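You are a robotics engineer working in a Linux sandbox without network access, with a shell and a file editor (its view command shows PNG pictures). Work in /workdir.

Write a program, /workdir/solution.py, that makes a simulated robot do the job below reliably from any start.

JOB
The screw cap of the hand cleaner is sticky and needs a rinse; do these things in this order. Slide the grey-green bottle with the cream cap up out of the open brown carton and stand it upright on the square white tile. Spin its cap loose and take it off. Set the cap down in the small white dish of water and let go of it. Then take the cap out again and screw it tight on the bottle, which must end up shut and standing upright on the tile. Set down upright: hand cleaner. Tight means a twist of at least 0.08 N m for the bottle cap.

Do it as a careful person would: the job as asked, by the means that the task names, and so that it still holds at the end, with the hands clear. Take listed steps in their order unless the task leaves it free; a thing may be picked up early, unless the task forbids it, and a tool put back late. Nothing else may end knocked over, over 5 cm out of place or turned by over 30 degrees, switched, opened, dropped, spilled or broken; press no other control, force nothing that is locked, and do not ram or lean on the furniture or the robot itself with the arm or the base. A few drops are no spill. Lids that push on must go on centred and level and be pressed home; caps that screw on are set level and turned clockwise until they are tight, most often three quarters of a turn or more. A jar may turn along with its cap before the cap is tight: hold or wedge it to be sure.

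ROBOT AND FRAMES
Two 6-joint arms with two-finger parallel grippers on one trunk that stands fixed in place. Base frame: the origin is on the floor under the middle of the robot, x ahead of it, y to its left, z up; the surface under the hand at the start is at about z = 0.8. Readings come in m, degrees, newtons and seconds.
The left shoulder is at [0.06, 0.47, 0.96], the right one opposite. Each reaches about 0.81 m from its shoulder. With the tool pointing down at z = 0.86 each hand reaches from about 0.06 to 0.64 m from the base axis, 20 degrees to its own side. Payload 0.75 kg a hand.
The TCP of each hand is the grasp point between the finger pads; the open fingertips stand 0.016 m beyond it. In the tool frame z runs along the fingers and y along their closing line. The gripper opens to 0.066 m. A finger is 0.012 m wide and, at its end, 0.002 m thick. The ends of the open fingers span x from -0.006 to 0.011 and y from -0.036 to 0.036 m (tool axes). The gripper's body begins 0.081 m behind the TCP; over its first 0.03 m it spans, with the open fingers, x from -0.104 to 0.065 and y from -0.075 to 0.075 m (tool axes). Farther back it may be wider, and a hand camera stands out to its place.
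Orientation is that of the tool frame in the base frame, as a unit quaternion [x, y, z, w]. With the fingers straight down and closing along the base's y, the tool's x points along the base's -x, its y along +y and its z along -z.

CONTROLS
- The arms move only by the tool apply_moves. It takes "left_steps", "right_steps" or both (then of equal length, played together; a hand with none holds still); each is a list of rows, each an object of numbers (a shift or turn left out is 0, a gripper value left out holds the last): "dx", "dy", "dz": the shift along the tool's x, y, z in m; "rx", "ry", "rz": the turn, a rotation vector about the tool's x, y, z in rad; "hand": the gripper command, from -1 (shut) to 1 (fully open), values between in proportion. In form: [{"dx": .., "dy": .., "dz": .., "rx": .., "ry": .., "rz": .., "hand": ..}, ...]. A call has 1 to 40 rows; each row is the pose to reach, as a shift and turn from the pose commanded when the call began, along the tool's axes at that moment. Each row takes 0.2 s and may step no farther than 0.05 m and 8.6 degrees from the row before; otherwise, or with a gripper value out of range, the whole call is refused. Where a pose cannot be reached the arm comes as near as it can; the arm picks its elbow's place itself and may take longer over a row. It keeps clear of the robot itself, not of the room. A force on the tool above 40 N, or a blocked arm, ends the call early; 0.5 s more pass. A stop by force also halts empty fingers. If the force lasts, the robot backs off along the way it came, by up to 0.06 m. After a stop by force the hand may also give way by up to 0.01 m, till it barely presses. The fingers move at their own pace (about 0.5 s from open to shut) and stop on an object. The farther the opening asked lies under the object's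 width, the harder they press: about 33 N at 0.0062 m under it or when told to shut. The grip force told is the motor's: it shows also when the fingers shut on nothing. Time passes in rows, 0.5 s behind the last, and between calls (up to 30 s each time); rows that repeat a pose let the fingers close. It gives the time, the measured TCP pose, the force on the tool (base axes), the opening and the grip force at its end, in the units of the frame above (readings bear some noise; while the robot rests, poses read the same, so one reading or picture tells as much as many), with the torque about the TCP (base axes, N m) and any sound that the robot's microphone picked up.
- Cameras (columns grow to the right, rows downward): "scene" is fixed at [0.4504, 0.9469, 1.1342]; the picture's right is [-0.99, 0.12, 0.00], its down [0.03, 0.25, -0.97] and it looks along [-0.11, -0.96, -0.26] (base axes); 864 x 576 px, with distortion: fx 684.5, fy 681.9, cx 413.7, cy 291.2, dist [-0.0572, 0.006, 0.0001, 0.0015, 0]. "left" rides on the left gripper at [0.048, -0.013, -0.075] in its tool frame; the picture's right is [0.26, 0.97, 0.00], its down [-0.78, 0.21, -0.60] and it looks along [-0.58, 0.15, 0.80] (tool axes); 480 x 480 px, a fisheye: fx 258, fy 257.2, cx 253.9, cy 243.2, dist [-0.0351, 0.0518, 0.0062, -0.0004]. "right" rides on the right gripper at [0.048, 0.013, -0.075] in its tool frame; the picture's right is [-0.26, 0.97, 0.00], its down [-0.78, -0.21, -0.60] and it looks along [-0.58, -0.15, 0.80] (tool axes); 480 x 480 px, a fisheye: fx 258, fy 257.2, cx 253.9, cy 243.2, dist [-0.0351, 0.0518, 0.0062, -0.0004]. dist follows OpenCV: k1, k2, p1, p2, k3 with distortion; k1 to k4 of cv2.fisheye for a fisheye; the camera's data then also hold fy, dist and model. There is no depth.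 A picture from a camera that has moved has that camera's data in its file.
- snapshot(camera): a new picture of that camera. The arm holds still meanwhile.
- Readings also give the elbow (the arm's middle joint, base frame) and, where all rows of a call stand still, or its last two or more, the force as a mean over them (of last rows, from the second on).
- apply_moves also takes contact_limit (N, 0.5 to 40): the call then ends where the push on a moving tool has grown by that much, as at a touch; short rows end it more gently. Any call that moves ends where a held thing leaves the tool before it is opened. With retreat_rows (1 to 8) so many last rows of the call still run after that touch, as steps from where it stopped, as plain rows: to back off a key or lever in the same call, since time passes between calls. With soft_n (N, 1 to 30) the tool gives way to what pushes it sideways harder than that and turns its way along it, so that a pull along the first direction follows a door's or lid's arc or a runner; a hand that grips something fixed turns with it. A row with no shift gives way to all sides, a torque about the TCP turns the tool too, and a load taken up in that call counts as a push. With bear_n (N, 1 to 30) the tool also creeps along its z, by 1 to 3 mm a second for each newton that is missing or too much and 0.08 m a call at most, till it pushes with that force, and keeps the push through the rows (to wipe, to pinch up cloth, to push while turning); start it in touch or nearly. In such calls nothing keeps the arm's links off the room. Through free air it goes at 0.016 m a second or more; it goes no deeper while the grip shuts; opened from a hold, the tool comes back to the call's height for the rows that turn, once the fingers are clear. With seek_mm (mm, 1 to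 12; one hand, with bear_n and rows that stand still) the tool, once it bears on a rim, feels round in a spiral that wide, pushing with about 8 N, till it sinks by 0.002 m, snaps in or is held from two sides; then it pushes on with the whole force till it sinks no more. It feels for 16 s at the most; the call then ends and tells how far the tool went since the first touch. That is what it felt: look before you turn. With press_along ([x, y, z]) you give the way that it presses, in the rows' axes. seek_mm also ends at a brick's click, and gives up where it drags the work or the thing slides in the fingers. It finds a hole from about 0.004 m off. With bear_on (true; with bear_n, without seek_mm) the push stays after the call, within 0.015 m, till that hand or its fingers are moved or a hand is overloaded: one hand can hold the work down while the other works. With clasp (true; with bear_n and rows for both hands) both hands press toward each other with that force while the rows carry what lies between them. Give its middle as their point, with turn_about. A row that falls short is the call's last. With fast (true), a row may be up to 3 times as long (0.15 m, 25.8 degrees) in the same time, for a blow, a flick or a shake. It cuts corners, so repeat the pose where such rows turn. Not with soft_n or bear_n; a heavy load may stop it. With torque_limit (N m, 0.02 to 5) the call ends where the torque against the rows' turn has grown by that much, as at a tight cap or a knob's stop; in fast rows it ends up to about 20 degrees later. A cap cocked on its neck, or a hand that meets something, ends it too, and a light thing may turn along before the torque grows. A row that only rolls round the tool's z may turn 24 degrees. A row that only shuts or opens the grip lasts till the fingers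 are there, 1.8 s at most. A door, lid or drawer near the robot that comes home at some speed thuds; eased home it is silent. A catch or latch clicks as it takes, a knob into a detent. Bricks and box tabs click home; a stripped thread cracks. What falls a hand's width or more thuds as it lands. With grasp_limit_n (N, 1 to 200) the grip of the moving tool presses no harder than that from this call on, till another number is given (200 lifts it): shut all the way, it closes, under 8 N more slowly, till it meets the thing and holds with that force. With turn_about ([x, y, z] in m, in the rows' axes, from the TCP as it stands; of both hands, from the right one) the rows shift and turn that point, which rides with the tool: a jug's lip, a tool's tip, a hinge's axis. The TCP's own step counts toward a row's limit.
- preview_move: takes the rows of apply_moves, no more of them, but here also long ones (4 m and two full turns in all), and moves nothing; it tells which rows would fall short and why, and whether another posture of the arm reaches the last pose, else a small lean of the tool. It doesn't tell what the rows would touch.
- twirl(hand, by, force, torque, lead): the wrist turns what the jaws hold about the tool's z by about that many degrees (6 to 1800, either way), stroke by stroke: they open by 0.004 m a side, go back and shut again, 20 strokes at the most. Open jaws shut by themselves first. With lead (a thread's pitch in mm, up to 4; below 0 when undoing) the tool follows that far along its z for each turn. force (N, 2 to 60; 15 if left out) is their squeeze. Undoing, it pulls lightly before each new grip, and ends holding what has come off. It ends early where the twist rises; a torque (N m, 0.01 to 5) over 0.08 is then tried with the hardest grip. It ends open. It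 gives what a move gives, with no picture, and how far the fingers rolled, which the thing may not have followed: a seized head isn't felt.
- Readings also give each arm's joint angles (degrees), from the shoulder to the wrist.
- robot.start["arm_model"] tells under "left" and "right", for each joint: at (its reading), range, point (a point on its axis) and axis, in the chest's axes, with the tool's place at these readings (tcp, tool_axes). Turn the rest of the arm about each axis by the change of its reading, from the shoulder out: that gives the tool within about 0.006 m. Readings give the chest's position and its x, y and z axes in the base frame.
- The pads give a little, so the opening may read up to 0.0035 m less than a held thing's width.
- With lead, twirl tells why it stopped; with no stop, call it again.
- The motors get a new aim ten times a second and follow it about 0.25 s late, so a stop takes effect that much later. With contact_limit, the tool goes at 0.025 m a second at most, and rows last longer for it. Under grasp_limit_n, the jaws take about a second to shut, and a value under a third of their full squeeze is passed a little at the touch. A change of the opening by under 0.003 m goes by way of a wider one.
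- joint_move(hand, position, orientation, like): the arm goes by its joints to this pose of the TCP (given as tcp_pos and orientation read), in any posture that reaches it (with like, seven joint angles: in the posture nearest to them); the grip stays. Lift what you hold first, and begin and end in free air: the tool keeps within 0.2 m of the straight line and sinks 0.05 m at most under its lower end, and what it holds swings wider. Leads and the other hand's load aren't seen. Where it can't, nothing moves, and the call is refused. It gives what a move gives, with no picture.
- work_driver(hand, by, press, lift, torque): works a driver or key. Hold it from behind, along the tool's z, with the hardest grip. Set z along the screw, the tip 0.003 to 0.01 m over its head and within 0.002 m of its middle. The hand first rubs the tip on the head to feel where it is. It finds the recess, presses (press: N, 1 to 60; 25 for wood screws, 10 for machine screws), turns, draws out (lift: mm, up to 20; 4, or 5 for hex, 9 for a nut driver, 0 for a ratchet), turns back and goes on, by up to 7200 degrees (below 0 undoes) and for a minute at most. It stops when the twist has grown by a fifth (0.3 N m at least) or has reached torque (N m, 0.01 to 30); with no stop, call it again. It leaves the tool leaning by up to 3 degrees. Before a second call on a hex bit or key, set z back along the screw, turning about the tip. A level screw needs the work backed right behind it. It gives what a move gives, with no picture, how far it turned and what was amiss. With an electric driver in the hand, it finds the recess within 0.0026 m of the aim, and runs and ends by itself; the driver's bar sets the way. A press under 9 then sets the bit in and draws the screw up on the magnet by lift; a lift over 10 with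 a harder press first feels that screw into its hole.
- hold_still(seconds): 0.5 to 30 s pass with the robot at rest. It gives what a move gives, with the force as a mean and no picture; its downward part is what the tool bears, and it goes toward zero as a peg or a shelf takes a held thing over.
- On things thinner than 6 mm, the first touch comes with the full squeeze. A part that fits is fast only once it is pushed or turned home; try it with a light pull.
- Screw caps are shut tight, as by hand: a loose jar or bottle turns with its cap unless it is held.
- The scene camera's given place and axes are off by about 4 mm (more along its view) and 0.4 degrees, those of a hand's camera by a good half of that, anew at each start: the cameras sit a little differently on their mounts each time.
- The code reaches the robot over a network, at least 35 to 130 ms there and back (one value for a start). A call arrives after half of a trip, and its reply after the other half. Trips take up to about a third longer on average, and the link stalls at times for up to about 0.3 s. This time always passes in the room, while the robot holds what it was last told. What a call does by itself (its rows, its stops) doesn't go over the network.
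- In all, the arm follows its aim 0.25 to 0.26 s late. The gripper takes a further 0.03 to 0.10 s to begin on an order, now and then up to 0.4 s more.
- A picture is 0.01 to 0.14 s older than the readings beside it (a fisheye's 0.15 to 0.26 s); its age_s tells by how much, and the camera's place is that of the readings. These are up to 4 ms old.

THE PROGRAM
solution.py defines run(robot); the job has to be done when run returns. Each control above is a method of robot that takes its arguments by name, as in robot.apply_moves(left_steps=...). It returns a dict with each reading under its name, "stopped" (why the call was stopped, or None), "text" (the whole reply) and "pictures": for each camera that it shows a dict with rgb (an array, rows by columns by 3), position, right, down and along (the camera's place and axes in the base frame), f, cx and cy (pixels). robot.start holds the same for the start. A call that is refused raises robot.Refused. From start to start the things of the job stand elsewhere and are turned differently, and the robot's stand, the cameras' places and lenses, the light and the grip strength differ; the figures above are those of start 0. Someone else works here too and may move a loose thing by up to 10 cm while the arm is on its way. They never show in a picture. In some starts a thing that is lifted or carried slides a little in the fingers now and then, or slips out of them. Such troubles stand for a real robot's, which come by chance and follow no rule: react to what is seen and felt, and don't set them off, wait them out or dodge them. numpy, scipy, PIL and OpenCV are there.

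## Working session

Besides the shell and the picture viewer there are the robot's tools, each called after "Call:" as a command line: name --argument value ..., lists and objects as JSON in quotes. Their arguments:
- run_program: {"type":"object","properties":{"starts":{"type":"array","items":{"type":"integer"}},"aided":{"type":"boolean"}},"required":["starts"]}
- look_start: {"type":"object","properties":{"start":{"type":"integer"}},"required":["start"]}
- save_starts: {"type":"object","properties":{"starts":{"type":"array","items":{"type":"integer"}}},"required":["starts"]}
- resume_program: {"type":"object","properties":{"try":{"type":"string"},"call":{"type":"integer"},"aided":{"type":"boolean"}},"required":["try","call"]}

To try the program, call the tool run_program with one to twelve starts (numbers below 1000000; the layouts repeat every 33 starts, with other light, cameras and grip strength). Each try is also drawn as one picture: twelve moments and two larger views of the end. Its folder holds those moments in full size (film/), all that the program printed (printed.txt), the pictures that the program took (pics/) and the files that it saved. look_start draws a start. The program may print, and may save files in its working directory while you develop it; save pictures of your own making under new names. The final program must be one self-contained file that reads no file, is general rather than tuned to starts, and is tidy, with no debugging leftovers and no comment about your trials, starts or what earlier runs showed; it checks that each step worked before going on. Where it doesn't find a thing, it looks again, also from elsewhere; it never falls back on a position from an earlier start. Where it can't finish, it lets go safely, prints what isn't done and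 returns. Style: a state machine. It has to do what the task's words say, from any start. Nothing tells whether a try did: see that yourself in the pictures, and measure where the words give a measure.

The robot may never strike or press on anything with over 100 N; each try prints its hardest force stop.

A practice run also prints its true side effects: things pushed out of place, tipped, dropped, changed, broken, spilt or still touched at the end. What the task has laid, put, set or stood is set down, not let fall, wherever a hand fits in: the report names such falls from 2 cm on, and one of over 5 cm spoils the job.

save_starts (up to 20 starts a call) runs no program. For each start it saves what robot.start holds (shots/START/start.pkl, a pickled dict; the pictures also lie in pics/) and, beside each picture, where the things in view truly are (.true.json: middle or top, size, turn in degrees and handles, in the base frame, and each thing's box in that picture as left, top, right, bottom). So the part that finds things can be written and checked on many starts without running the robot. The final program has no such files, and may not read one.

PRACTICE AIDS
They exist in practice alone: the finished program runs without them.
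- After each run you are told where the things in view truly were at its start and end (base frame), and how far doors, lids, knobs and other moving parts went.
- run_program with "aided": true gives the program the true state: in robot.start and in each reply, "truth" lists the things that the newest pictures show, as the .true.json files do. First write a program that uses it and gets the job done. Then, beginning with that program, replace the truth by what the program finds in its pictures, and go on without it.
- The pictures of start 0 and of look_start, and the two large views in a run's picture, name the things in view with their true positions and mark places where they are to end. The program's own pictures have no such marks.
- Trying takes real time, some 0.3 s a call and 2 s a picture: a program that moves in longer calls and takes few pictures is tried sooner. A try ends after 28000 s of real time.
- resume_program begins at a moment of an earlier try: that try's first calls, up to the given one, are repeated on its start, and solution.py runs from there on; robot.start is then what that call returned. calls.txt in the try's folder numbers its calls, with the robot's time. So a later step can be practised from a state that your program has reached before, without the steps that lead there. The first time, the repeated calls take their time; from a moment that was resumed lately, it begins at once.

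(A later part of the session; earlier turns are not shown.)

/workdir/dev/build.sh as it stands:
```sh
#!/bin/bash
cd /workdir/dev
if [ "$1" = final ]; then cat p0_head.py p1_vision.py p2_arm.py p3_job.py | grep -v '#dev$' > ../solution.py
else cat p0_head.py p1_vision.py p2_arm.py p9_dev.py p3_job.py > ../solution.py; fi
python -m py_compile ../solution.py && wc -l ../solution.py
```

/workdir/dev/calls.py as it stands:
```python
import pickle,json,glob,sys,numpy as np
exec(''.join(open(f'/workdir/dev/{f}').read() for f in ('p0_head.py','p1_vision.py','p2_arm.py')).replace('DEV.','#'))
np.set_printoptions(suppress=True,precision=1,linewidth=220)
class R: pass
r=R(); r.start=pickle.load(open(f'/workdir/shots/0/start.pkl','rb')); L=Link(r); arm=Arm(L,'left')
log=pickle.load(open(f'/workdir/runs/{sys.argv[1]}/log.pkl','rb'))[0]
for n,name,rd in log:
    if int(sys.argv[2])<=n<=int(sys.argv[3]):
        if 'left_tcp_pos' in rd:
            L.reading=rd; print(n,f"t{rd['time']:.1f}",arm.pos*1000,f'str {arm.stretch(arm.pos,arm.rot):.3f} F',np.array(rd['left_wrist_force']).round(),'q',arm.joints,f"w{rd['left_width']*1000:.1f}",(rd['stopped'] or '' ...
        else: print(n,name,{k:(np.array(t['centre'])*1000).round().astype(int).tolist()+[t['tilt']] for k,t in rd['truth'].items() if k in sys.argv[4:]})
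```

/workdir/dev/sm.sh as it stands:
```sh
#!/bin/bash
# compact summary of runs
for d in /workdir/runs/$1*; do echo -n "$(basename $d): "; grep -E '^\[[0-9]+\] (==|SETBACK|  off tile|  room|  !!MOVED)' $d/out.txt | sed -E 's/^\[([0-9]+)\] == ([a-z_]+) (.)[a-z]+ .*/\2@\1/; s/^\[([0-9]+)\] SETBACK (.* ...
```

Call:
run_program --starts '[51000,51001,51002,51003,51004,51005,51006,51007,51008,51009,51010,51011]'

```text
start 51000: the program ran to its end; ended at 416 s after 245 calls; force stops 0; side effects: none; picture: runs/036_start51000/film.png
truly, at the start (base frame, m): hand cleaner bottle middle [0.495, -0.062, 0.869], turned 66.0 degrees; baking tile top [0.484, 0.129, 0.805], turned 86.0 degrees; bottle cap middle [0.495, -0.062, 0.936], turned 66.0 degrees; mixing dish top [0.404, 0.281, 0.804], turned 8.0 degrees; open carton middle [0.5, -0.07, 0.842], turned 90.0 degrees; mixing dish middle [0.404, 0.281, 0.813], turned 8.0 degrees; baking tile middle [0.484, 0.129, 0.803], turned 86.0 degrees
truly, at the end (base frame, m): hand cleaner bottle middle [0.477, 0.134, 0.871], turned -39.0 degrees; baking tile top [0.484, 0.129, 0.805], turned 86.0 degrees; bottle cap middle [0.477, 0.134, 0.938], turned -2.0 degrees; mixing dish top [0.406, 0.284, 0.804], turned 8.0 degrees; mixing dish middle [0.406, 0.284, 0.813], turned 8.0 degrees; second left small parts cabinet drawer middle [0.65, 0.43, 0.975], slid to 0.0 (shut 0.0, open 0.125); open carton middle [0.5, -0.07, 0.842], turned 90.0 degrees; baking tile middle [0.484, 0.129, 0.803], turned 86.0 degrees
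truly, parts that move: second left small parts cabinet drawer slides from 0 (shut) to 125 (open) mm: 0 at the start, 0 to 0 on the way, 0 at the end
The cap is rinsed and tight, and the bottle stands on the tile.

start 51001: the program ran to its end; ended at 478 s after 264 calls; force stops 0; side effects: none; picture: runs/036_start51001/film.png
truly, at the start (base frame, m): hand cleaner bottle middle [0.495, -0.062, 0.869], turned 66.0 degrees; baking tile top [0.54, 0.121, 0.805], turned 117.0 degrees; bottle cap middle [0.495, -0.062, 0.936], turned 66.0 degrees; mixing dish top [0.531, 0.298, 0.804], turned 162.0 degrees; baking tile middle [0.54, 0.121, 0.803], turned 117.0 degrees; mixing dish middle [0.531, 0.298, 0.813], turned 162.0 degrees; open carton middle [0.5, -0.07, 0.842], turned 90.0 degrees; second left small parts cabinet drawer middle [0.65, 0.43, 0.975], slid to 0.0 (shut 0.0, open 0.125)
truly, at the end (base frame, m): hand cleaner bottle middle [0.511, 0.14, 0.871], turned -72.0 degrees; baking tile top [0.54, 0.121, 0.805], turned 117.0 degrees; bottle cap middle [0.511, 0.14, 0.938], turned 34.0 degrees; mixing dish top [0.531, 0.297, 0.804], turned 162.0 degrees; second left small parts cabinet drawer middle [0.65, 0.43, 0.975], slid to 0.0 (shut 0.0, open 0.125); mixing dish middle [0.531, 0.297, 0.813], turned 162.0 degrees; open carton middle [0.5, -0.07, 0.842], turned 90.0 degrees; third left small parts cabinet drawer middle [0.65, 0.43, 0.902], slid to 0.0 (shut 0.0, open 0.125)
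truly, parts that move: second left small parts cabinet drawer slides from 0 (shut) to 125 (open) mm: 0 at the start, 0 to 0 on the way, 0 at the end; third left small parts cabinet drawer slides from 0 (shut) to 125 (open) mm: 0 at the start, 0 to 0 on the way, 0 at the end; bottom left small parts cabinet drawer slides from 0 (shut) to 125 (open) mm: 0 at the start, 0 to 0 on the way, 0 at the end; bottom second small parts cabinet drawer slides from 0 (shut) to 125 (open) mm: 0 at the start, 0 to 0 on the way, 0 at the end
Setback: the bottle slipped out of the fingers.
The cap is rinsed and tight, and the bottle stands on the tile.

start 51002: the program ran to its end; ended at 422 s after 250 calls; force stops 0; side effects: none; picture: runs/036_start51002/film.png
truly, at the start (base frame, m): hand cleaner bottle middle [0.495, -0.062, 0.869], turned 66.0 degrees; baking tile top [0.367, 0.13, 0.805], turned -16.0 degrees; bottle cap middle [0.495, -0.062, 0.936], turned 66.0 degrees; mixing dish top [0.476, 0.313, 0.804], turned 122.0 degrees; open carton middle [0.5, -0.07, 0.842], turned 90.0 degrees; baking tile middle [0.367, 0.13, 0.803], turned -16.0 degrees; mixing dish middle [0.476, 0.313, 0.813], turned 122.0 degrees
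truly, at the end (base frame, m): hand cleaner bottle middle [0.37, 0.122, 0.871], turned -38.0 degrees; baking tile top [0.367, 0.13, 0.805], turned -16.0 degrees; bottle cap middle [0.37, 0.122, 0.938], turned 69.0 degrees; mixing dish top [0.476, 0.313, 0.804], turned 123.0 degrees; mixing dish middle [0.476, 0.313, 0.813], turned 123.0 degrees; baking tile middle [0.367, 0.13, 0.803], turned -16.0 degrees; open carton middle [0.5, -0.07, 0.842], turned 90.0 degrees
The cap is rinsed and tight, and the bottle stands on the tile.

start 51003: the program ran to its end; ended at 462 s after 268 calls; force stops 0; side effects: none; picture: runs/036_start51003/film.png
truly, at the start (base frame, m): hand cleaner bottle middle [0.495, -0.112, 0.869], turned 66.0 degrees; baking tile top [0.498, 0.053, 0.805], turned -179.0 degrees; bottle cap middle [0.495, -0.112, 0.936], turned 66.0 degrees; mixing dish top [0.48, 0.219, 0.804], turned 14.0 degrees; mixing dish middle [0.48, 0.219, 0.813], turned 14.0 degrees; baking tile middle [0.498, 0.053, 0.803], turned -179.0 degrees; open carton middle [0.5, -0.12, 0.842], turned 90.0 degrees
truly, at the end (base frame, m): hand cleaner bottle middle [0.458, 0.087, 0.871], turned -145.0 degrees; baking tile top [0.498, 0.053, 0.805], turned -179.0 degrees; bottle cap middle [0.458, 0.087, 0.938], turned -101.0 degrees; mixing dish top [0.48, 0.219, 0.804], turned 14.0 degrees; mixing dish middle [0.48, 0.219, 0.813], turned 14.0 degrees; open carton middle [0.5, -0.12, 0.842], turned 90.0 degrees
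The cap is rinsed and tight, and the bottle stands on the tile.

start 51004: the program ran to its end; ended at 544 s after 296 calls; force stops 2, the hardest at 58 N; side effects: none; picture: runs/036_start51004/film.png
truly, at the start (base frame, m): hand cleaner bottle middle [0.495, -0.062, 0.869], turned 66.0 degrees; baking tile top [0.494, 0.103, 0.805], turned 171.0 degrees; bottle cap middle [0.495, -0.062, 0.936], turned 66.0 degrees; mixing dish top [0.495, 0.41, 0.804], turned 8.0 degrees; open carton middle [0.5, -0.07, 0.842], turned 90.0 degrees; baking tile middle [0.494, 0.103, 0.803], turned 171.0 degrees; mixing dish middle [0.495, 0.41, 0.813], turned 8.0 degrees; top left small parts cabinet drawer middle [0.65, 0.43, 1.048], slid to 0.0 (shut 0.0, open 0.125); second left small parts cabinet drawer middle [0.65, 0.43, 0.975], slid to 0.0 (shut 0.0, open 0.125)
truly, at the end (base frame, m): hand cleaner bottle middle [0.475, 0.142, 0.871], turned 112.0 degrees; baking tile top [0.494, 0.103, 0.805], turned 171.0 degrees; bottle cap middle [0.517, 0.403, 0.811], turned 93.0 degrees; mixing dish top [0.509, 0.405, 0.804], turned 6.0 degrees; mixing dish middle [0.509, 0.405, 0.813], turned 6.0 degrees; second left small parts cabinet drawer middle [0.65, 0.43, 0.975], slid to 0.0 (shut 0.0, open 0.125); top left small parts cabinet drawer middle [0.65, 0.43, 1.048], slid to 0.0 (shut 0.0, open 0.125); third left small parts cabinet drawer middle [0.65, 0.43, 0.902], slid to 0.0 (shut 0.0, open 0.125); bottom left small parts cabinet drawer middle [0.65, 0.43, 0.829], slid to 0.0 (shut 0.0, open 0.125); bottom second small parts cabinet drawer middle [0.65, 0.527, 0.829], slid to 0.0 (shut 0.0, open 0.125); baking tile middle [0.494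, 0.103, 0.803], turned 171.0 degrees; open carton middle [0.5, -0.07, 0.842], turned 90.0 degrees
truly, parts that move: top left small parts cabinet drawer slides from 0 (shut) to 125 (open) mm: 0 at the start, 0 to 0 on the way, 0 at the end; second left small parts cabinet drawer slides from 0 (shut) to 125 (open) mm: 0 at the start, 0 to 0 on the way, 0 at the end; third left small parts cabinet drawer slides from 0 (shut) to 125 (open) mm: 0 at the start, 0 to 0 on the way, 0 at the end; bottom left small parts cabinet drawer slides from 0 (shut) to 125 (open) mm: 0 at the start, 0 to 0 on the way, 0 at the end; bottom second small parts cabinet drawer slides from 0 (shut) to 125 (open) mm: 0 at the start, 0 to 0 on the way, 0 at the end
Setback: a finger stands on the cap.
Setback: a finger stands on the cap.
Setback: a finger stands on the cap.
Setback: the hand has no room to pick up the cap.
Setback: the hand has no room to pick up the cap.
Setback: the arm was stopped.
Setback: the hand has no room to pick up the cap.
Setback: the arm was stopped.
Setback: the hand has no room to pick up the cap.
Not done: shutting the bottle.

start 51005: the program ran to its end; ended at 478 s after 273 calls; force stops 0; side effects: none; picture: runs/036_start51005/film.png
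truly, at the start (base frame, m): hand cleaner bottle middle [0.495, -0.062, 0.869], turned 66.0 degrees; baking tile top [0.465, 0.123, 0.805], turned -87.0 degrees; bottle cap middle [0.495, -0.062, 0.936], turned 66.0 degrees; mixing dish top [0.465, 0.415, 0.804], turned 44.0 degrees; open carton middle [0.5, -0.07, 0.842], turned 90.0 degrees; baking tile middle [0.465, 0.123, 0.803], turned -87.0 degrees; mixing dish middle [0.465, 0.415, 0.813], turned 44.0 degrees; second left small parts cabinet drawer middle [0.65, 0.43, 0.975], slid to 0.0 (shut 0.0, open 0.125); third left small parts cabinet drawer middle [0.65, 0.43, 0.902], slid to 0.0 (shut 0.0, open 0.125); bottom left small parts cabinet drawer middle [0.65, 0.43, 0.829], slid to 0.0 (shut 0.0, open 0.125)
truly, at the end (base frame, m): hand cleaner bottle middle [0.434, 0.151, 0.871], turned -46.0 degrees; baking tile top [0.465, 0.123, 0.805], turned -87.0 degrees; bottle cap middle [0.434, 0.151, 0.938], turned 62.0 degrees; mixing dish top [0.465, 0.415, 0.804], turned 44.0 degrees; mixing dish middle [0.465, 0.415, 0.813], turned 44.0 degrees; second left small parts cabinet drawer middle [0.65, 0.43, 0.975], slid to 0.0 (shut 0.0, open 0.125); open carton middle [0.5, -0.07, 0.842], turned 90.0 degrees; third left small parts cabinet drawer middle [0.65, 0.43, 0.902], slid to 0.0 (shut 0.0, open 0.125); baking tile middle [0.465, 0.123, 0.803], turned -87.0 degrees
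truly, parts that move: second left small parts cabinet drawer slides from 0 (shut) to 125 (open) mm: 0 at the start, 0 to 0 on the way, 0 at the end; third left small parts cabinet drawer slides from 0 (shut) to 125 (open) mm: 0 at the start, 0 to 0 on the way, 0 at the end; bottom left small parts cabinet drawer slides from 0 (shut) to 125 (open) mm: 0 at the start, 0 to 0 on the way, 0 at the end
The cap is rinsed and tight, and the bottle stands on the tile.

start 51006: the program ran to its end; ended at 602 s after 372 calls; force stops 1, the hardest at 40 N; side effects: none; picture: runs/036_start51006/film.png
truly, at the start (base frame, m): hand cleaner bottle middle [0.545, -0.062, 0.869], turned 66.0 degrees; baking tile top [0.576, 0.106, 0.805], turned 176.0 degrees; bottle cap middle [0.545, -0.062, 0.936], turned 66.0 degrees; mixing dish top [0.407, 0.275, 0.804], turned 93.0 degrees; mixing dish middle [0.407, 0.275, 0.813], turned 93.0 degrees; baking tile middle [0.576, 0.106, 0.803], turned 176.0 degrees; open carton middle [0.55, -0.07, 0.842], turned 90.0 degrees
truly, at the end (base frame, m): hand cleaner bottle middle [0.575, 0.103, 0.871], turned -64.0 degrees; baking tile top [0.576, 0.106, 0.805], turned 176.0 degrees; bottle cap middle [0.575, 0.103, 0.938], turned 43.0 degrees; mixing dish top [0.409, 0.28, 0.804], turned 101.0 degrees; mixing dish middle [0.409, 0.28, 0.813], turned 101.0 degrees; open carton middle [0.55, -0.07, 0.842], turned 90.0 degrees
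Setback: the arm was stopped.
The cap is rinsed and tight, and the bottle stands on the tile.

start 51007: the program ran to its end; ended at 471 s after 269 calls; force stops 0; side effects: none; picture: runs/036_start51007/film.png
truly, at the start (base frame, m): hand cleaner bottle middle [0.545, -0.112, 0.869], turned 66.0 degrees; baking tile top [0.485, 0.046, 0.805], turned 175.0 degrees; bottle cap middle [0.545, -0.112, 0.936], turned 66.0 degrees; mixing dish top [0.595, 0.235, 0.804], turned -114.0 degrees; baking tile middle [0.485, 0.046, 0.803], turned 175.0 degrees; open carton middle [0.55, -0.12, 0.842], turned 90.0 degrees; mixing dish middle [0.595, 0.235, 0.813], turned -114.0 degrees
truly, at the end (base frame, m): hand cleaner bottle middle [0.485, 0.041, 0.871], turned -67.0 degrees; baking tile top [0.485, 0.046, 0.805], turned 175.0 degrees; bottle cap middle [0.485, 0.041, 0.938], turned -32.0 degrees; mixing dish top [0.595, 0.235, 0.804], turned -115.0 degrees; second left small parts cabinet drawer middle [0.7, 0.38, 0.975], slid to 0.0 (shut 0.0, open 0.125); open carton middle [0.55, -0.12, 0.842], turned 90.0 degrees
truly, parts that move: second left small parts cabinet drawer slides from 0 (shut) to 125 (open) mm: 0 at the start, 0 to 0 on the way, 0 at the end; third left small parts cabinet drawer slides from 0 (shut) to 125 (open) mm: 0 at the start, 0 to 0 on the way, 0 at the end; bottom left small parts cabinet drawer slides from 0 (shut) to 125 (open) mm: 0 at the start, 0 to 0 on the way, 0 at the end
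The cap is rinsed and tight, and the bottle stands on the tile.

start 51008: the program ran to its end; ended at 408 s after 234 calls; force stops 0; side effects: none; picture: runs/036_start51008/film.png
truly, at the start (base frame, m): hand cleaner bottle middle [0.545, -0.062, 0.869], turned 66.0 degrees; baking tile top [0.503, 0.116, 0.805], turned -103.0 degrees; bottle cap middle [0.545, -0.062, 0.936], turned 66.0 degrees; mixing dish top [0.508, 0.254, 0.804], turned 0.0 degrees; baking tile middle [0.503, 0.116, 0.803], turned -103.0 degrees; mixing dish middle [0.508, 0.254, 0.813], turned 0.0 degrees; open carton middle [0.55, -0.07, 0.842], turned 90.0 degrees
truly, at the end (base frame, m): hand cleaner bottle middle [0.484, 0.128, 0.871], turned -11.0 degrees; baking tile top [0.503, 0.116, 0.805], turned -103.0 degrees; bottle cap middle [0.484, 0.128, 0.938], turned 30.0 degrees; mixing dish top [0.508, 0.254, 0.804], turned 0.0 degrees; mixing dish middle [0.508, 0.254, 0.813], turned 0.0 degrees; open carton middle [0.55, -0.07, 0.842], turned 90.0 degrees
The cap is rinsed and tight, and the bottle stands on the tile.

start 51009: the program ran to its end; ended at 424 s after 257 calls; force stops 0; side effects: none; picture: runs/036_start51009/film.png
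truly, at the start (base frame, m): hand cleaner bottle middle [0.495, -0.062, 0.869], turned 66.0 degrees; baking tile top [0.516, 0.171, 0.805], turned -6.0 degrees; bottle cap middle [0.495, -0.062, 0.936], turned 66.0 degrees; mixing dish top [0.423, 0.373, 0.804], turned 50.0 degrees; open carton middle [0.5, -0.07, 0.842], turned 90.0 degrees; baking tile middle [0.516, 0.171, 0.803], turned -6.0 degrees; mixing dish middle [0.423, 0.373, 0.813], turned 50.0 degrees
truly, at the end (base frame, m): hand cleaner bottle middle [0.497, 0.164, 0.871], turned -1.0 degrees; baking tile top [0.515, 0.171, 0.805], turned -6.0 degrees; bottle cap middle [0.497, 0.164, 0.938], turned 56.0 degrees; mixing dish top [0.423, 0.373, 0.804], turned 50.0 degrees; mixing dish middle [0.423, 0.373, 0.813], turned 50.0 degrees; open carton middle [0.5, -0.07, 0.842], turned 90.0 degrees; baking tile middle [0.515, 0.171, 0.803], turned -6.0 degrees
The cap is rinsed and tight, and the bottle stands on the tile.

start 51010: the program ran to its end; ended at 433 s after 256 calls; force stops 0; side effects: none; picture: runs/036_start51010/film.png
truly, at the start (base frame, m): hand cleaner bottle middle [0.495, -0.012, 0.869], turned 66.0 degrees; baking tile top [0.403, 0.193, 0.805], turned 179.0 degrees; bottle cap middle [0.495, -0.012, 0.936], turned 66.0 degrees; mixing dish top [0.521, 0.344, 0.804], turned 76.0 degrees; baking tile middle [0.403, 0.193, 0.803], turned 179.0 degrees; open carton middle [0.5, -0.02, 0.842], turned 90.0 degrees; mixing dish middle [0.521, 0.344, 0.813], turned 76.0 degrees
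truly, at the end (base frame, m): hand cleaner bottle middle [0.392, 0.195, 0.871], turned -27.0 degrees; baking tile top [0.403, 0.193, 0.805], turned 178.0 degrees; bottle cap middle [0.392, 0.195, 0.938], turned 57.0 degrees; mixing dish top [0.521, 0.344, 0.804], turned 76.0 degrees; baking tile middle [0.403, 0.193, 0.803], turned 178.0 degrees; mixing dish middle [0.521, 0.344, 0.813], turned 76.0 degrees; open carton middle [0.5, -0.02, 0.842], turned 90.0 degrees
The cap is rinsed and tight, and the bottle stands on the tile.

start 51011: the program ran to its end; ended at 420 s after 233 calls; force stops 0; side effects: none; picture: runs/036_start51011/film.png
truly, at the start (base frame, m): hand cleaner bottle middle [0.495, -0.062, 0.869], turned 66.0 degrees; baking tile top [0.403, 0.126, 0.805], turned -73.0 degrees; bottle cap middle [0.495, -0.062, 0.936], turned 66.0 degrees; mixing dish top [0.434, 0.319, 0.804], turned -149.0 degrees; baking tile middle [0.403, 0.126, 0.803], turned -73.0 degrees; mixing dish middle [0.434, 0.319, 0.813], turned -149.0 degrees; open carton middle [0.5, -0.07, 0.842], turned 90.0 degrees; top left small parts cabinet drawer middle [0.65, 0.43, 1.048], slid to 0.0 (shut 0.0, open 0.125); second left small parts cabinet drawer middle [0.65, 0.43, 0.975], slid to 0.0 (shut 0.0, open 0.125); marbled clay charm middle [0.649, 0.43, 0.96], turned 180.0 degrees
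truly, at the end (base frame, m): hand cleaner bottle middle [0.41, 0.135, 0.871], turned -26.0 degrees; baking tile top [0.403, 0.126, 0.805], turned -74.0 degrees; bottle cap middle [0.41, 0.135, 0.938], turned 59.0 degrees; mixing dish top [0.434, 0.319, 0.804], turned -149.0 degrees; top left small parts cabinet drawer middle [0.65, 0.43, 1.048], slid to 0.0 (shut 0.0, open 0.125); mixing dish middle [0.434, 0.319, 0.813], turned -149.0 degrees; second left small parts cabinet drawer middle [0.65, 0.43, 0.975], slid to 0.0 (shut 0.0, open 0.125); marbled clay charm middle [0.649, 0.43, 0.96], turned 180.0 degrees; open carton middle [0.5, -0.07, 0.842], turned 90.0 degrees; baking tile middle [0.403, 0.126, 0.803], turned -74.0 degrees; third left small parts cabinet drawer middle [0.65, 0.43, 0.902], slid to 0.0 (shut 0.0, open 0.125)
truly, parts that move: top left small parts cabinet drawer slides from 0 (shut) to 125 (open) mm: 0 at the start, 0 to 0 on the way, 0 at the end; second left small parts cabinet drawer slides from 0 (shut) to 125 (open) mm: 0 at the start, 0 to 0 on the way, 0 at the end; third left small parts cabinet drawer slides from 0 (shut) to 125 (open) mm: 0 at the start, 0 to 0 on the way, 0 at the end
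The cap is rinsed and tight, and the bottle stands on the tile.
```

```bash
cd /workdir/dev; ./build.sh; grep -n -i 'stop\|force' /workdir/runs/036_start51004/calls.txt /workdir/runs/036_start51006/calls.txt | head; ls /workdir/runs/036_start51004/pics/*.png | xargs -n1 basename | tr '\n' ' ' | sed 's/.png//g' | cut -c1-1500
```

```text
1136 ../solution.py
000_left 000_right 000_scene 004_right 008_left 012_left 016_left 018_left 023_left 028_right 029_scene 040_left 044_left 048_left 051_left 056_left 060_left 065_left 067_left 071_left 080_left 082_left 090_left 097_left 104_left 112_left 114_left 122_left 130_left 136_left 138_left 141_left 145_left 147_left 154_left 157_left 162_left 166_left 169_left 174_left 176_left 178_left 184_left 187_left 191_left 193_left 195_left 200_left 203_left 207_left 210_left 213_left 218_left 222_left 225_left 227_left 229_left 234_left 237_left 241_left 243_left 249_left 252_left 256_left 258_left 260_left 263_left 267_left 270_left 272_left 274_left 277_left 281_left 284_left 286_left 288_left 296_left 299_left 302_left 304_left 306_left 310_left 313_left 316_left 318_left 320_left 328_left 331_left 334_left 337_left 339_left 
```

Call:
run_program --starts '[51004,51006]' --aided true

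```text
start 51004: the program ran to its end; ended at 573 s after 327 calls; force stops 0; side effects: none; picture: runs/037_start51004/film.png
truly, at the start (base frame, m): hand cleaner bottle middle [0.495, -0.062, 0.869], turned 66.0 degrees; baking tile top [0.494, 0.103, 0.805], turned 171.0 degrees; bottle cap middle [0.495, -0.062, 0.936], turned 66.0 degrees; mixing dish top [0.495, 0.41, 0.804], turned 8.0 degrees; open carton middle [0.5, -0.07, 0.842], turned 90.0 degrees; baking tile middle [0.494, 0.103, 0.803], turned 171.0 degrees; mixing dish middle [0.495, 0.41, 0.813], turned 8.0 degrees; top left small parts cabinet drawer middle [0.65, 0.43, 1.048], slid to 0.0 (shut 0.0, open 0.125); second left small parts cabinet drawer middle [0.65, 0.43, 0.975], slid to 0.0 (shut 0.0, open 0.125)
truly, at the end (base frame, m): hand cleaner bottle middle [0.481, 0.133, 0.871], turned -113.0 degrees; baking tile top [0.494, 0.103, 0.805], turned 171.0 degrees; bottle cap middle [0.481, 0.133, 0.938], turned 6.0 degrees; mixing dish top [0.514, 0.404, 0.804], turned 8.0 degrees; top left small parts cabinet drawer middle [0.65, 0.43, 1.048], slid to 0.0 (shut 0.0, open 0.125); second left small parts cabinet drawer middle [0.65, 0.43, 0.975], slid to 0.0 (shut 0.0, open 0.125); open carton middle [0.5, -0.07, 0.842], turned 90.0 degrees; mixing dish middle [0.514, 0.404, 0.813], turned 8.0 degrees; third left small parts cabinet drawer middle [0.65, 0.43, 0.902], slid to 0.0 (shut 0.0, open 0.125)
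truly, parts that move: top left small parts cabinet drawer slides from 0 (shut) to 125 (open) mm: 0 at the start, 0 to 0 on the way, 0 at the end; second left small parts cabinet drawer slides from 0 (shut) to 125 (open) mm: 0 at the start, 0 to 0 on the way, 0 at the end; third left small parts cabinet drawer slides from 0 (shut) to 125 (open) mm: 0 at the start, 0 to 0 on the way, 0 at the end; bottom left small parts cabinet drawer slides from 0 (shut) to 125 (open) mm: 0 at the start, 0 to 0 on the way, 0 at the end; bottom second small parts cabinet drawer slides from 0 (shut) to 125 (open) mm: 0 at the start, 0 to 0 on the way, 0 at the end
Setback: a finger stands on the cap.
Setback: a finger stands on the cap.
The cap is rinsed and tight, and the bottle stands on the tile.

start 51006: the program ran to its end; ended at 914 s after 554 calls; force stops 6, the hardest at 40 N; side effects: none; picture: runs/037_start51006/film.png
truly, at the start (base frame, m): hand cleaner bottle middle [0.545, -0.062, 0.869], turned 66.0 degrees; baking tile top [0.576, 0.106, 0.805], turned 176.0 degrees; bottle cap middle [0.545, -0.062, 0.936], turned 66.0 degrees; mixing dish top [0.407, 0.275, 0.804], turned 93.0 degrees; mixing dish middle [0.407, 0.275, 0.813], turned 93.0 degrees; baking tile middle [0.576, 0.106, 0.803], turned 176.0 degrees; open carton middle [0.55, -0.07, 0.842], turned 90.0 degrees
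truly, at the end (base frame, m): hand cleaner bottle middle [0.541, 0.159, 0.871], turned -66.0 degrees; baking tile top [0.576, 0.106, 0.805], turned 176.0 degrees; bottle cap middle [0.541, 0.159, 0.938], turned 33.0 degrees; mixing dish top [0.408, 0.275, 0.804], turned 93.0 degrees; mixing dish middle [0.408, 0.275, 0.813], turned 93.0 degrees; open carton middle [0.55, -0.07, 0.842], turned 90.0 degrees
Setback: the bottle slipped out of the fingers.
Setback: the arm was stopped.
Setback: the arm was stopped.
Setback: the arm was stopped.
Setback: the arm was stopped.
Setback: the arm was stopped.
Setback: the arm was stopped.
Setback: the cap does not go onto the neck.
Setback: the bottle stands too near the tile's edge.
Not done: standing the bottle on the tile.
```

```bash
cd /workdir/dev && ./sm.sh 037; sed -n '/== find_dish/,/== seat_cap/p' /workdir/runs/037_start51004/out.txt | cut -c1-170 | head -48
```

```text
037_start51004:  survey@0 (172:163 [ 1. -165.]) pickB@3 liftB@18 standB@21 survey@32 (25:26 [-22. 30.]) faceB@35 unscrew@44 liftC@104 find_dish@112 room(-135, 12)23 dipC@118 fetchC@131 MOVED dish [0.496, 0.41, 0.813] [0.5, 0.409, 0.813] **a finger stands on the cap @137** recover@139 survey@142 (31:32 [-22. 36.]) faceB@144 findC@150 room(-125, 12)4 fetchC@161 MOVED dish [0.501, 0.409, 0.813] [0.506, 0.408, 0.813] **a finger stands on the cap @167** recover@169 survey@172 (30:32 [-22. 36.]) faceB@174 findC@180 room(-130, 12)2 fetchC@192 faceB@207 seatC@214 spin_down@238 tighten@291 survey@325 (26:28 [-13. 30.]) 
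037_start51006:  survey@0 (179:170 [ -31. -168.]) pickB@3 liftB@18 **the bottle slipped out of the fingers @20** recover@22 survey@23 (183:171 [ -36. -169.]) pickB@25 liftB@45 standB@48 survey@61 (24:26 [-24. 28.]) faceB@63 unscrew@72 liftC@145 find_dish@157 room(155, 8)24 dipC@163 fetchC@175 faceB@184 seatC@191 **the arm was stopped @201** recover@203 survey@205 (30:32 [-26. 34.]) faceB@214 seatC@220 **the arm was stopped @226** recover@228 survey@230 (30:32 [-26. 34.]) faceB@239 seatC@245 **the arm was stopped @251** recover@253 survey@255 (31:32 [-26. 34.]) faceB@264 seatC@270 **the arm was stopped @276** recover@278 survey@280 (30:32 [-26. 34.]) faceB@289 seatC@295 **the arm was stopped @303** recover@305 survey@307 (30:32 [-26. 34.]) faceB@316 seatC@322 **the arm was stopped @328** recover@330 survey@332 (31:32 [-26. 34.]) faceB@341 seatC@346 **the cap does not go onto the neck @394** recover@396 survey@398 (31:32 [-26. 34.]) faceB@407 seatC@413 spin_down@466 tighten@527 survey@549 (48:50 [-35. 53.]) **the bottle stands too near the tile's edge @551** give_up@553 
[112] == find_dish left 197.2
[114]   scan DISH 0.89 [459 404 785] tilt [-2.4  2.2] hand [ 28.5 162.2 329.6] [0.495, 0.41, 0.813]
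[116]   scan DISH 0.87 [485 403 793] tilt [-4.7  1. ] hand [  9.5   6.8 243.5] [0.495, 0.41, 0.813]
[116]   room (-135, 12) 23.7 631 slant 10.45
[118] == dip_cap left 212.2
[120]   see DISH 0.84 [493 404 800] tilt [-3.5  2.5] hand [ -3.4 -10.7  92.6] [0.495, 0.41, 0.813]
[123]   see DISH 0.71 [494 406 797] tilt [-3.9  2.5] hand [-2.9 -8.9 61.9] [0.495, 0.41, 0.813]
[127]   see DISH 0.61 [496 409 798] tilt [-3.4  2.6] hand [ 1.8 -4.7 34.9] [0.495, 0.41, 0.813]
[128]   dipped [ 5.8  0.5 14.4] [ 1.  -1.3  8.8] 23.7
[131]   see CAP_TOP 0.87 [502 405 809] tilt [-3.6  2.6] hand [-3.1  0.1 53.3] B[472 139 871] y103 t0 C[502 409 811] y21 t0
[131] == fetch_cap left 229.3
[135]   see CAP_TOP 0.66 [502 406 809] tilt [-3.6  2.6] hand [ 3.3 -2.5 31.4] B[472 139 871] y103 t0 C[502 409 811] y21 t0
[137]   !!MOVED dish [0.496, 0.41, 0.813] [0.5, 0.409, 0.813]
[137]   see CAP_TOP 0.63 [508 406 809] tilt [-3.6  2.6] hand [ 1.5 -4.3 26.8] B[472 139 871] y103 t0 C[506 408 811] y20 t0
[137] SETBACK a finger stands on the cap 
[139] B[472 139 871] y103 t0 C[506 408 811] y20 t0
[139] == recover left 235.7
[142] == survey left 242.2
[144]   scan WHOLE_BODY 0.84 [473 122 930] tilt [-3.1  4.8] hand [-117.7  -25.1  316.8] B[472 139 871] y103 t0 C[507 408 811] y22 t0
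[144]   scan TILE 0.88 [484  83 804] tilt [-5.3  3. ] hand [-89.7 -43.5 444.9] [0.494, 0.103, 0.803]
[144]   off tile 31.32 [-23.   33.7   0. ] true 32 [-22.  36.]
[144] == face_bottle left 246.5
[147]   scan BODY 0.73 [464 140 936] tilt [-0.9  2. ] hand [36.1  9.7 87.1] B[472 139 871] y103 t0 C[507 408 811] y22 t0
[150]   see BODY 0.8 [469 143 938] tilt [-1.2  3.2] hand [-3.9  4.9 47.2] B[472 139 871] y103 t0 C[507 408 811] y22 t0
[150]   warmth 0.055361934 0.0628141
[150] == find_cap left 260.5
[152]   scan CAP_TOP 0.91 [474 406 791] tilt [-2.5  1. ] hand [ 11.9 164.4 328. ] B[472 139 871] y103 t0 C[507 408 811] y22 t0
[154]   scan CAP_TOP 0.92 [505 401 798] tilt [-2.9  1.6] hand [  3.6   1.8 241.7] B[472 139 871] y103 t0 C[507 408 811] y22 t0
[154]   room (-125, 12) 4.03 1203 slant 10.69
[158]   see CAP_TOP 0.88 [504 402 805] tilt [-2.7  2.2] hand [ -3.  -17.6  93. ] B[472 139 871] y103 t0 C[507 408 811] y22 t0
[161]   see CAP_TOP 0.81 [506 405 808] tilt [-2.7  2.2] hand [ 3.6 -8.5 52.4] B[472 139 871] y103 t0 C[507 408 811] y22 t0
[161] == fetch_cap left 282.7
[165]   see CAP_TOP 0.67 [508 406 808] tilt [-2.7  2.2] hand [ 0.3 -4.7 33.8] B[472 139 871] y103 t0 C[507 408 811] y22 t0
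[167]   !!MOVED dish [0.501, 0.409, 0.813] [0.506, 0.408, 0.813]
[167]   see CAP_TOP 0.61 [513 407 808] tilt [-2.7  2.2] hand [ 1.9 -4.4 27.2] B[472 139 871] y103 t0 C[512 407 811] y21 t0
[167] SETBACK a finger stands on the cap 
[169] B[472 139 871] y103 t0 C[512 407 811] y21 t0
[169] == recover left 289.6
[172] == survey left 296.3
[174]   scan WHOLE_BODY 0.86 [471 124 932] tilt [-3.4  4.4] hand [-113.6  -25.2  315.7] B[472 139 871] y103 t0 C[510 407 811] y20 t0
[174]   scan TILE 0.89 [487  78 796] tilt [-7.   1.1] hand [-88.8 -43.4 456.7] [0.494, 0.103, 0.803]
[174]   off tile 30.48 [-22.4  32.7  -0. ] true 32 [-22.  36.]
[174] == face_bottle left 300.8
[177]   scan BODY 0.76 [464 141 936] tilt [-2.4  2.2] hand [33.2  9.1 88.2] B[472 139 871] y103 t0 C[510 407 811] y20 t0
[180]   see BODY 0.84 [469 143 939] tilt [-1.7  3.2] hand [-3.7  3.4 45.6] B[472 139 871] y103 t0 C[510 407 811] y20 t0
[180]   warmth 0.056317672 0.06556153
[180] == find_cap left 315.1
[182]   scan CAP_TOP 0.91 [480 407 785] tilt [-3.8  1.6] hand [  7.7 166.1 333.3] B[472 139 871] y103 t0 C[510 407 811] y20 t0
```

```bash
cd /workdir/dev && sed -n '/^\[184\] ==/,/^\[205\] ==/p' /workdir/runs/037_start51006/out.txt | cut -c1-190; python calls.py 037_start51006 190 202 cap bottle | cut -c1-220; python calls.py 037_start51006 220 227 | cut -c1-220;  sed -n '/^\[346\] ==/,/^\[396\] ==/p' /workdir/runs/037_start51006/out.txt | grep -E 'gap|slant|missed' | cut -c1-60 | tr '\n' ' '; grep -h 'slant.*stretch' /workdir/runs/02[789]*/out.txt | awk '{printf "%s/%d ", $3,$5}'
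```

```text
[184] == face_bottle left 307.5
[188]   scan BODY 0.81 [559 140 934] tilt [ 2.8 -1.1] hand [35.   4.1 84.2] B[556 137 871] y125 t0 C[ 553  135 1011] y-138 t8
[191]   see BODY 0.8 [558 138 934] tilt [ 2.8 -0.9] hand [12.6 -2.6 47.7] B[556 137 871] y125 t0 C[555 142 969] y-137 t3
[191] == seat_cap left 320.7
[192]   slant 11.09 stretch 595.07
[196]   see CAP 0.53 [556 139 950] tilt [ 2.8 -0.9] hand [ 5.4  0.8 16.4] B[556 137 871] y125 t0 C[555 138 953] y-138 t8
[196]   see BODY 0.77 [557 138 935] tilt [ 2.8 -0.9] hand [ 6.3 -0.3 31.3] B[556 137 871] y125 t0 C[555 138 953] y-138 t8
[196]   gap [-0.8  1.8 14.9]
[199]   see CAP 0.53 [557 137 952] tilt [ 2.8 -0.9] hand [ 5.1  0.9 16.4] B[556 137 871] y125 t0 C[556 136 955] y-138 t4
[199]   see BODY 0.79 [557 138 935] tilt [ 2.8 -0.9] hand [ 9.   0.9 32.9] B[556 137 871] y125 t0 C[556 136 955] y-138 t4
[199]   gap [ 0.4 -0.3 16.9]
[201]   !! stopped in row 6 (left hand): the force on the tool passed its limit at 40 N (the readings are from after the stop); the commanded pose is now the measured one
[201] SETBACK the arm was stopped 
[203] B[555 137 871] y126 t1 C[556 137 941] y-138 t1
[203] == recover left 335.5
[205] == survey left 340.2
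190 t320.7 [554.6 140.6 983.6] str 0.569 F [-24.  17.  -7.] q [34.7 37.2 51.1 -3.2 72.4  1.1] w23.5 
191 snap left {'bottle': [556, 137, 871, 0], 'cap': [555, 142, 969, 3]}
192 t322.7 [555.3 138.  993.2] str 0.572 F [-7.  5. -9.] q [34.8 37.2 49.5 -3.1 73.3  0.9] w23.5 
193 t324.5 [557.9 136.4 967.8] str 0.601 F [-27.  19.  -9.] q [34.8 51.9 25.4 -2.9 92.8  0.6] w23.5 
194 t326.3 [557.2 135.7 965.5] str 0.602 F [10. -6.  7.] q [34.9 52.7 24.2 -3.  93.7  0.6] w23.5 
195 t328.1 [557.4 135.9 967.1] str 0.605 F [-21.  14.  -6.] q [34.9 55.5 18.3 -3.1 97.4  0.4] w23.5 
196 snap left {'bottle': [556, 137, 871, 0], 'cap': [555, 138, 953, 8]}
197 t330.1 [557.4 134.4 957.7] str 0.599 F [ 28. -19.   7.] q [34.9 51.1 28.8 -2.8 90.3  0.2] w23.5 
198 t331.5 [558.1 134.1 969. ] str 0.601 F [-11.   8. -10.] q [35.1 51.4 26.2 -3.2 91.9  0.5] w23.5 
199 snap left {'bottle': [556, 137, 871, 0], 'cap': [556, 136, 955, 4]}
200 t333.6 [558.8 133.6 955.2] str 0.600 F [ 23. -18.  16.] q [35.  52.3 27.  -3.  91.1  0.8] w23.5 
201 t335.5 [557.8 135.2 955.4] str 0.598 F [-4.  3. -3.] q [34.8 51.  29.5 -2.7 89.8  0.8] w23.5 stopped in row 6 (left hand): the force on the tool passed i
202 snap scene {'bottle': [555, 137, 871, 1], 'cap': [556, 137, 941, 1]}
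220 snap left {}
221 t374.8 [550.6 141.6 996.4] str 0.571 F [ -4.   2. -10.] q [34.9 36.4 50.  -3.4 74.5  1.1] w23.5 
222 t376.5 [552.6 135.9 976.4] str 0.598 F [-28.  21. -10.] q [35.1 49.1 29.1 -2.8 91.4  0.6] w23.5 
223 t378.3 [553.  135.8 970.9] str 0.599 F [-30.  20.  -9.] q [35.1 49.8 28.8 -3.  91.6  0.5] w23.5 
224 t380.1 [553.  137.4 968. ] str 0.601 F [-28.  19.  -8.] q [35.1 51.4 26.1 -3.1 93.7  0.6] w23.5 
225 snap left {}
226 t382.5 [552.6 138.  960.9] str 0.593 F [-7.  5. -4.] q [35.  47.6 34.9 -2.9 87.4  0.7] w23.5 stopped in row 6 (left hand): the force on the tool passed i
227 snap scene {}
[347]   slant 11.02 stretch 589.49 [350]   gap [ 0.8 -0.8 25. ] [354]   gap [-0.5  1.7 11.9] [358]   gap [ 0.9 -1.5 11.6] [362]   gap [0.6 0.6 9. ] [364]   gap [1.1 0.4 6.1] [364]   seat missed [368]   gap [ 0.  -1.7 19.2] [372]   gap [-0.3  0.7  6.5] [374]   gap [ 0.2 -0.1  5.8] [374]   seat missed [378]   gap [-2.4 -1.2 13.6] [382]   gap [-0.3  0.6  6.5] [384]   gap [-0.  -0.3  6.3] [384]   seat missed [388]   gap [-0.  -0.6 18. ] [392]   gap [0.  1.4 7.7] [394]   gap [0.5 1.3 6.4] [394]   seat missed 1.04/547 0.94/568 2.87/491 1.85/536 1.99/566 3.64/574 1.25/481 1.98/524 2.39/566 3.22/555 3.17/554 1.14/562 0.57/542 11.77/571 11.06/559 8.95/572 2.63/464 8.54/547 2.74/572 5.58/569 7.51/559 5.3/571 1.27/528 13.81/578 28.32/562 2.44/521 4.61/589 1.82/541 
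```

```bash
cd /workdir/dev && python calls.py 037_start51006 358 394 cap bottle | cut -c1-130 | grep -v '^3[0-9][0-9] t.*XX' | awk '/snap/ || NR%1==0' | sed -E 's/q \[.*//' | head -40; sed -n '/^\[157\] ==/,/^\[184\] ==/p' /workdir/runs/037_start51006/out.txt | cut -c1-170; sed -n '/^\[413\] ==/,/^\[466\] ==/p' /workdir/runs/037_start51006/out.txt | grep -E 'gap|slant|missed' | cut -c1-60 | tr '\n' ' '; grep -h -B1 '== spin_down' /workdir/runs/02[5789]*/out.txt | grep gap | sed -E 's/.* ([-0-9.]+) *\]/\1/' | sort -n | tr '\n' ' '
```

```text
358 snap left {'bottle': [550, 140, 871, 0], 'cap': [550, 138, 951, 15]}
359 t620.5 [553.3 136.8 963.6] str 0.595 F [ 8. -6.  2.] 
360 t621.9 [553.4 136.8 964.1] str 0.596 F [-0.  0. -1.] 
361 t623.3 [553.9 137.1 963.5] str 0.595 F [ 14. -10.   7.] 
362 snap left {'bottle': [550, 140, 871, 0], 'cap': [550, 140, 949, 16]}
363 t625.1 [554.3 136.9 961. ] str 0.595 F [-15.  12.   1.] 
364 snap left {'bottle': [550, 140, 871, 0], 'cap': [550, 140, 946, 16]}
365 t627.2 [552.  136.1 965.9] str 0.596 F [-2.  2. -8.] 
366 t628.6 [551.5 136.3 971.4] str 0.596 F [ -4.   3. -10.] 
367 t630.0 [553.4 134.9 973.9] str 0.597 F [ 2. -1. -6.] 
368 snap left {'bottle': [550, 140, 871, 0], 'cap': [549, 138, 959, 15]}
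369 t631.6 [553.8 137.5 968.4] str 0.596 F [11. -8.  6.] 
370 t633.0 [554.4 137.5 967.2] str 0.596 F [ 7. -4.  5.] 
371 t634.4 [553.  137.  961.5] str 0.594 F [11. -7.  3.] 
372 snap left {'bottle': [550, 140, 871, 0], 'cap': [549, 140, 946, 16]}
373 t636.0 [553.2 136.3 961. ] str 0.593 F [-5.  4.  0.] 
374 snap left {'bottle': [550, 140, 871, 0], 'cap': [549, 139, 946, 15]}
375 t637.6 [551.5 137.4 969.4] str 0.595 F [-28.  20. -10.] 
376 t639.0 [551.8 134.8 972.3] str 0.597 F [-29.  22. -10.] 
377 t640.4 [551.  135.  968.4] str 0.596 F [ 15. -11.   8.] 
378 snap left {'bottle': [550, 140, 871, 0], 'cap': [547, 138, 953, 16]}
379 t642.1 [553.3 137.7 966.6] str 0.596 F [-8.  4.  0.] 
380 t643.5 [553.7 137.5 962.8] str 0.596 F [-29.  20.  -9.] 
381 t645.3 [552.9 136.9 961.2] str 0.596 F [-23.  16.  -5.] 
382 snap left {'bottle': [550, 140, 871, 0], 'cap': [548, 140, 946, 16]}
383 t646.9 [553.5 136.3 960.7] str 0.595 F [-20.  15.  -2.] 
384 snap left {'bottle': [550, 140, 871, 0], 'cap': [549, 139, 946, 16]}
385 t648.9 [551.6 137.  967. ] str 0.596 F [ 1.  0. -9.] 
386 t650.3 [552.6 137.7 977.4] str 0.598 F [-10.   6. -10.] 
387 t651.7 [553.4 136.4 972.3] str 0.596 F [ 24. -16.   5.] 
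388 snap left {'bottle': [550, 140, 871, 0], 'cap': [549, 139, 957, 15]}
389 t653.4 [553.4 137.7 962.7] str 0.595 F [ 21. -14.   7.] 
390 t654.8 [553.4 137.8 962.5] str 0.595 F [ 18. -13.   6.] 
391 t656.2 [553.4 137.8 962.5] str 0.595 F [10. -8.  2.] 
392 snap left {'bottle': [550, 140, 871, 0], 'cap': [549, 141, 948, 16]}
393 t658.0 [553.8 137.9 961.2] str 0.594 F [ 16. -12.   9.] 
394 snap left {'bottle': [550, 140, 871, 0], 'cap': [549, 141, 946, 16]}
[157] == find_dish left 262.6
[159]   scan DISH 0.88 [416 286 805] tilt [ 1.  -3.2] hand [ 50.5  36.  303.2] [0.407, 0.275, 0.813]
[161]   scan DISH 0.9 [408 283 798] tilt [ 2.1 -2.8] hand [ 31.1  -6.1 223. ] [0.407, 0.275, 0.813]
[161]   room (155, 8) 24.5 109 slant 14.63
[163] == dip_cap left 277.2
[165]   see DISH 0.85 [413 278 799] tilt [ 3.  -0.3] hand [27.2  3.2 96.5] [0.407, 0.275, 0.813]
[169]   see DISH 0.81 [412 277 800] tilt [ 2.8 -0.2] hand [16.4  2.8 56.6] [0.407, 0.275, 0.813]
[171]   see DISH 0.72 [412 277 799] tilt [ 2.5 -0.7] hand [ 8.   1.9 35.1] [0.407, 0.275, 0.813]
[172]   dipped [-0.8  1.7 12.5] [ 6.7 -4.8 13. ] 23.5
[175]   see CAP_TOP 0.82 [415 281 811] tilt [ 3.  -0.4] hand [12.  -1.3 48.7] B[556 137 871] y125 t0 C[410 279 811] y23 t0
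[175] == fetch_cap left 292.9
[179]   see CAP_TOP 0.71 [414 280 811] tilt [ 3.  -0.4] hand [10.5  0.4 31.3] B[556 137 871] y125 t0 C[410 279 811] y23 t0
[181]   see CAP_TOP 0.72 [414 280 811] tilt [ 3.  -0.4] hand [ 3.   0.5 14.3] B[556 137 871] y125 t0 C[410 279 812] y23 t1
[184] == face_bottle left 307.5
[414]   slant 11.03 stretch 589.27 [418]   gap [-4.3  2.6 12. ] [422]   gap [ 0.9 -0.3 16.4] [426]   gap [0.3 0.8 9.9] [428]   gap [1.7 0.2 6.1] [428]   seat missed [431]   gap [-1.4  0.3 17.4] [435]   gap [-1.5  1.5  8. ] [439]   gap [-1.2 -0.  14.3] [441]   gap [ 0.1 -0.7  6.6] [441]   seat missed [445]   gap [-0.7 -0.8 21.1] [449]   gap [0.2 0.5 6.5] [453]   gap [-2.8  1.1 10. ] [457]   gap [ 0.1  0.2 13.1] [461]   gap [-1.4  1.  13.1] [463]   gap [0.1 0.2 4.2] 2. 2.2 2.2 2.3 2.3 2.3 2.3 2.3 2.4 2.4 2.4 2.5 2.5 2.5 2.5 2.5 2.6 2.6 2.6 2.6 2.6 2.6 2.7 2.7 2.7 3. 3.2 3.2 3.3 3.3 3.3 3.5 3.7 3.7 3.7 3.9 3.9 4.2 
```

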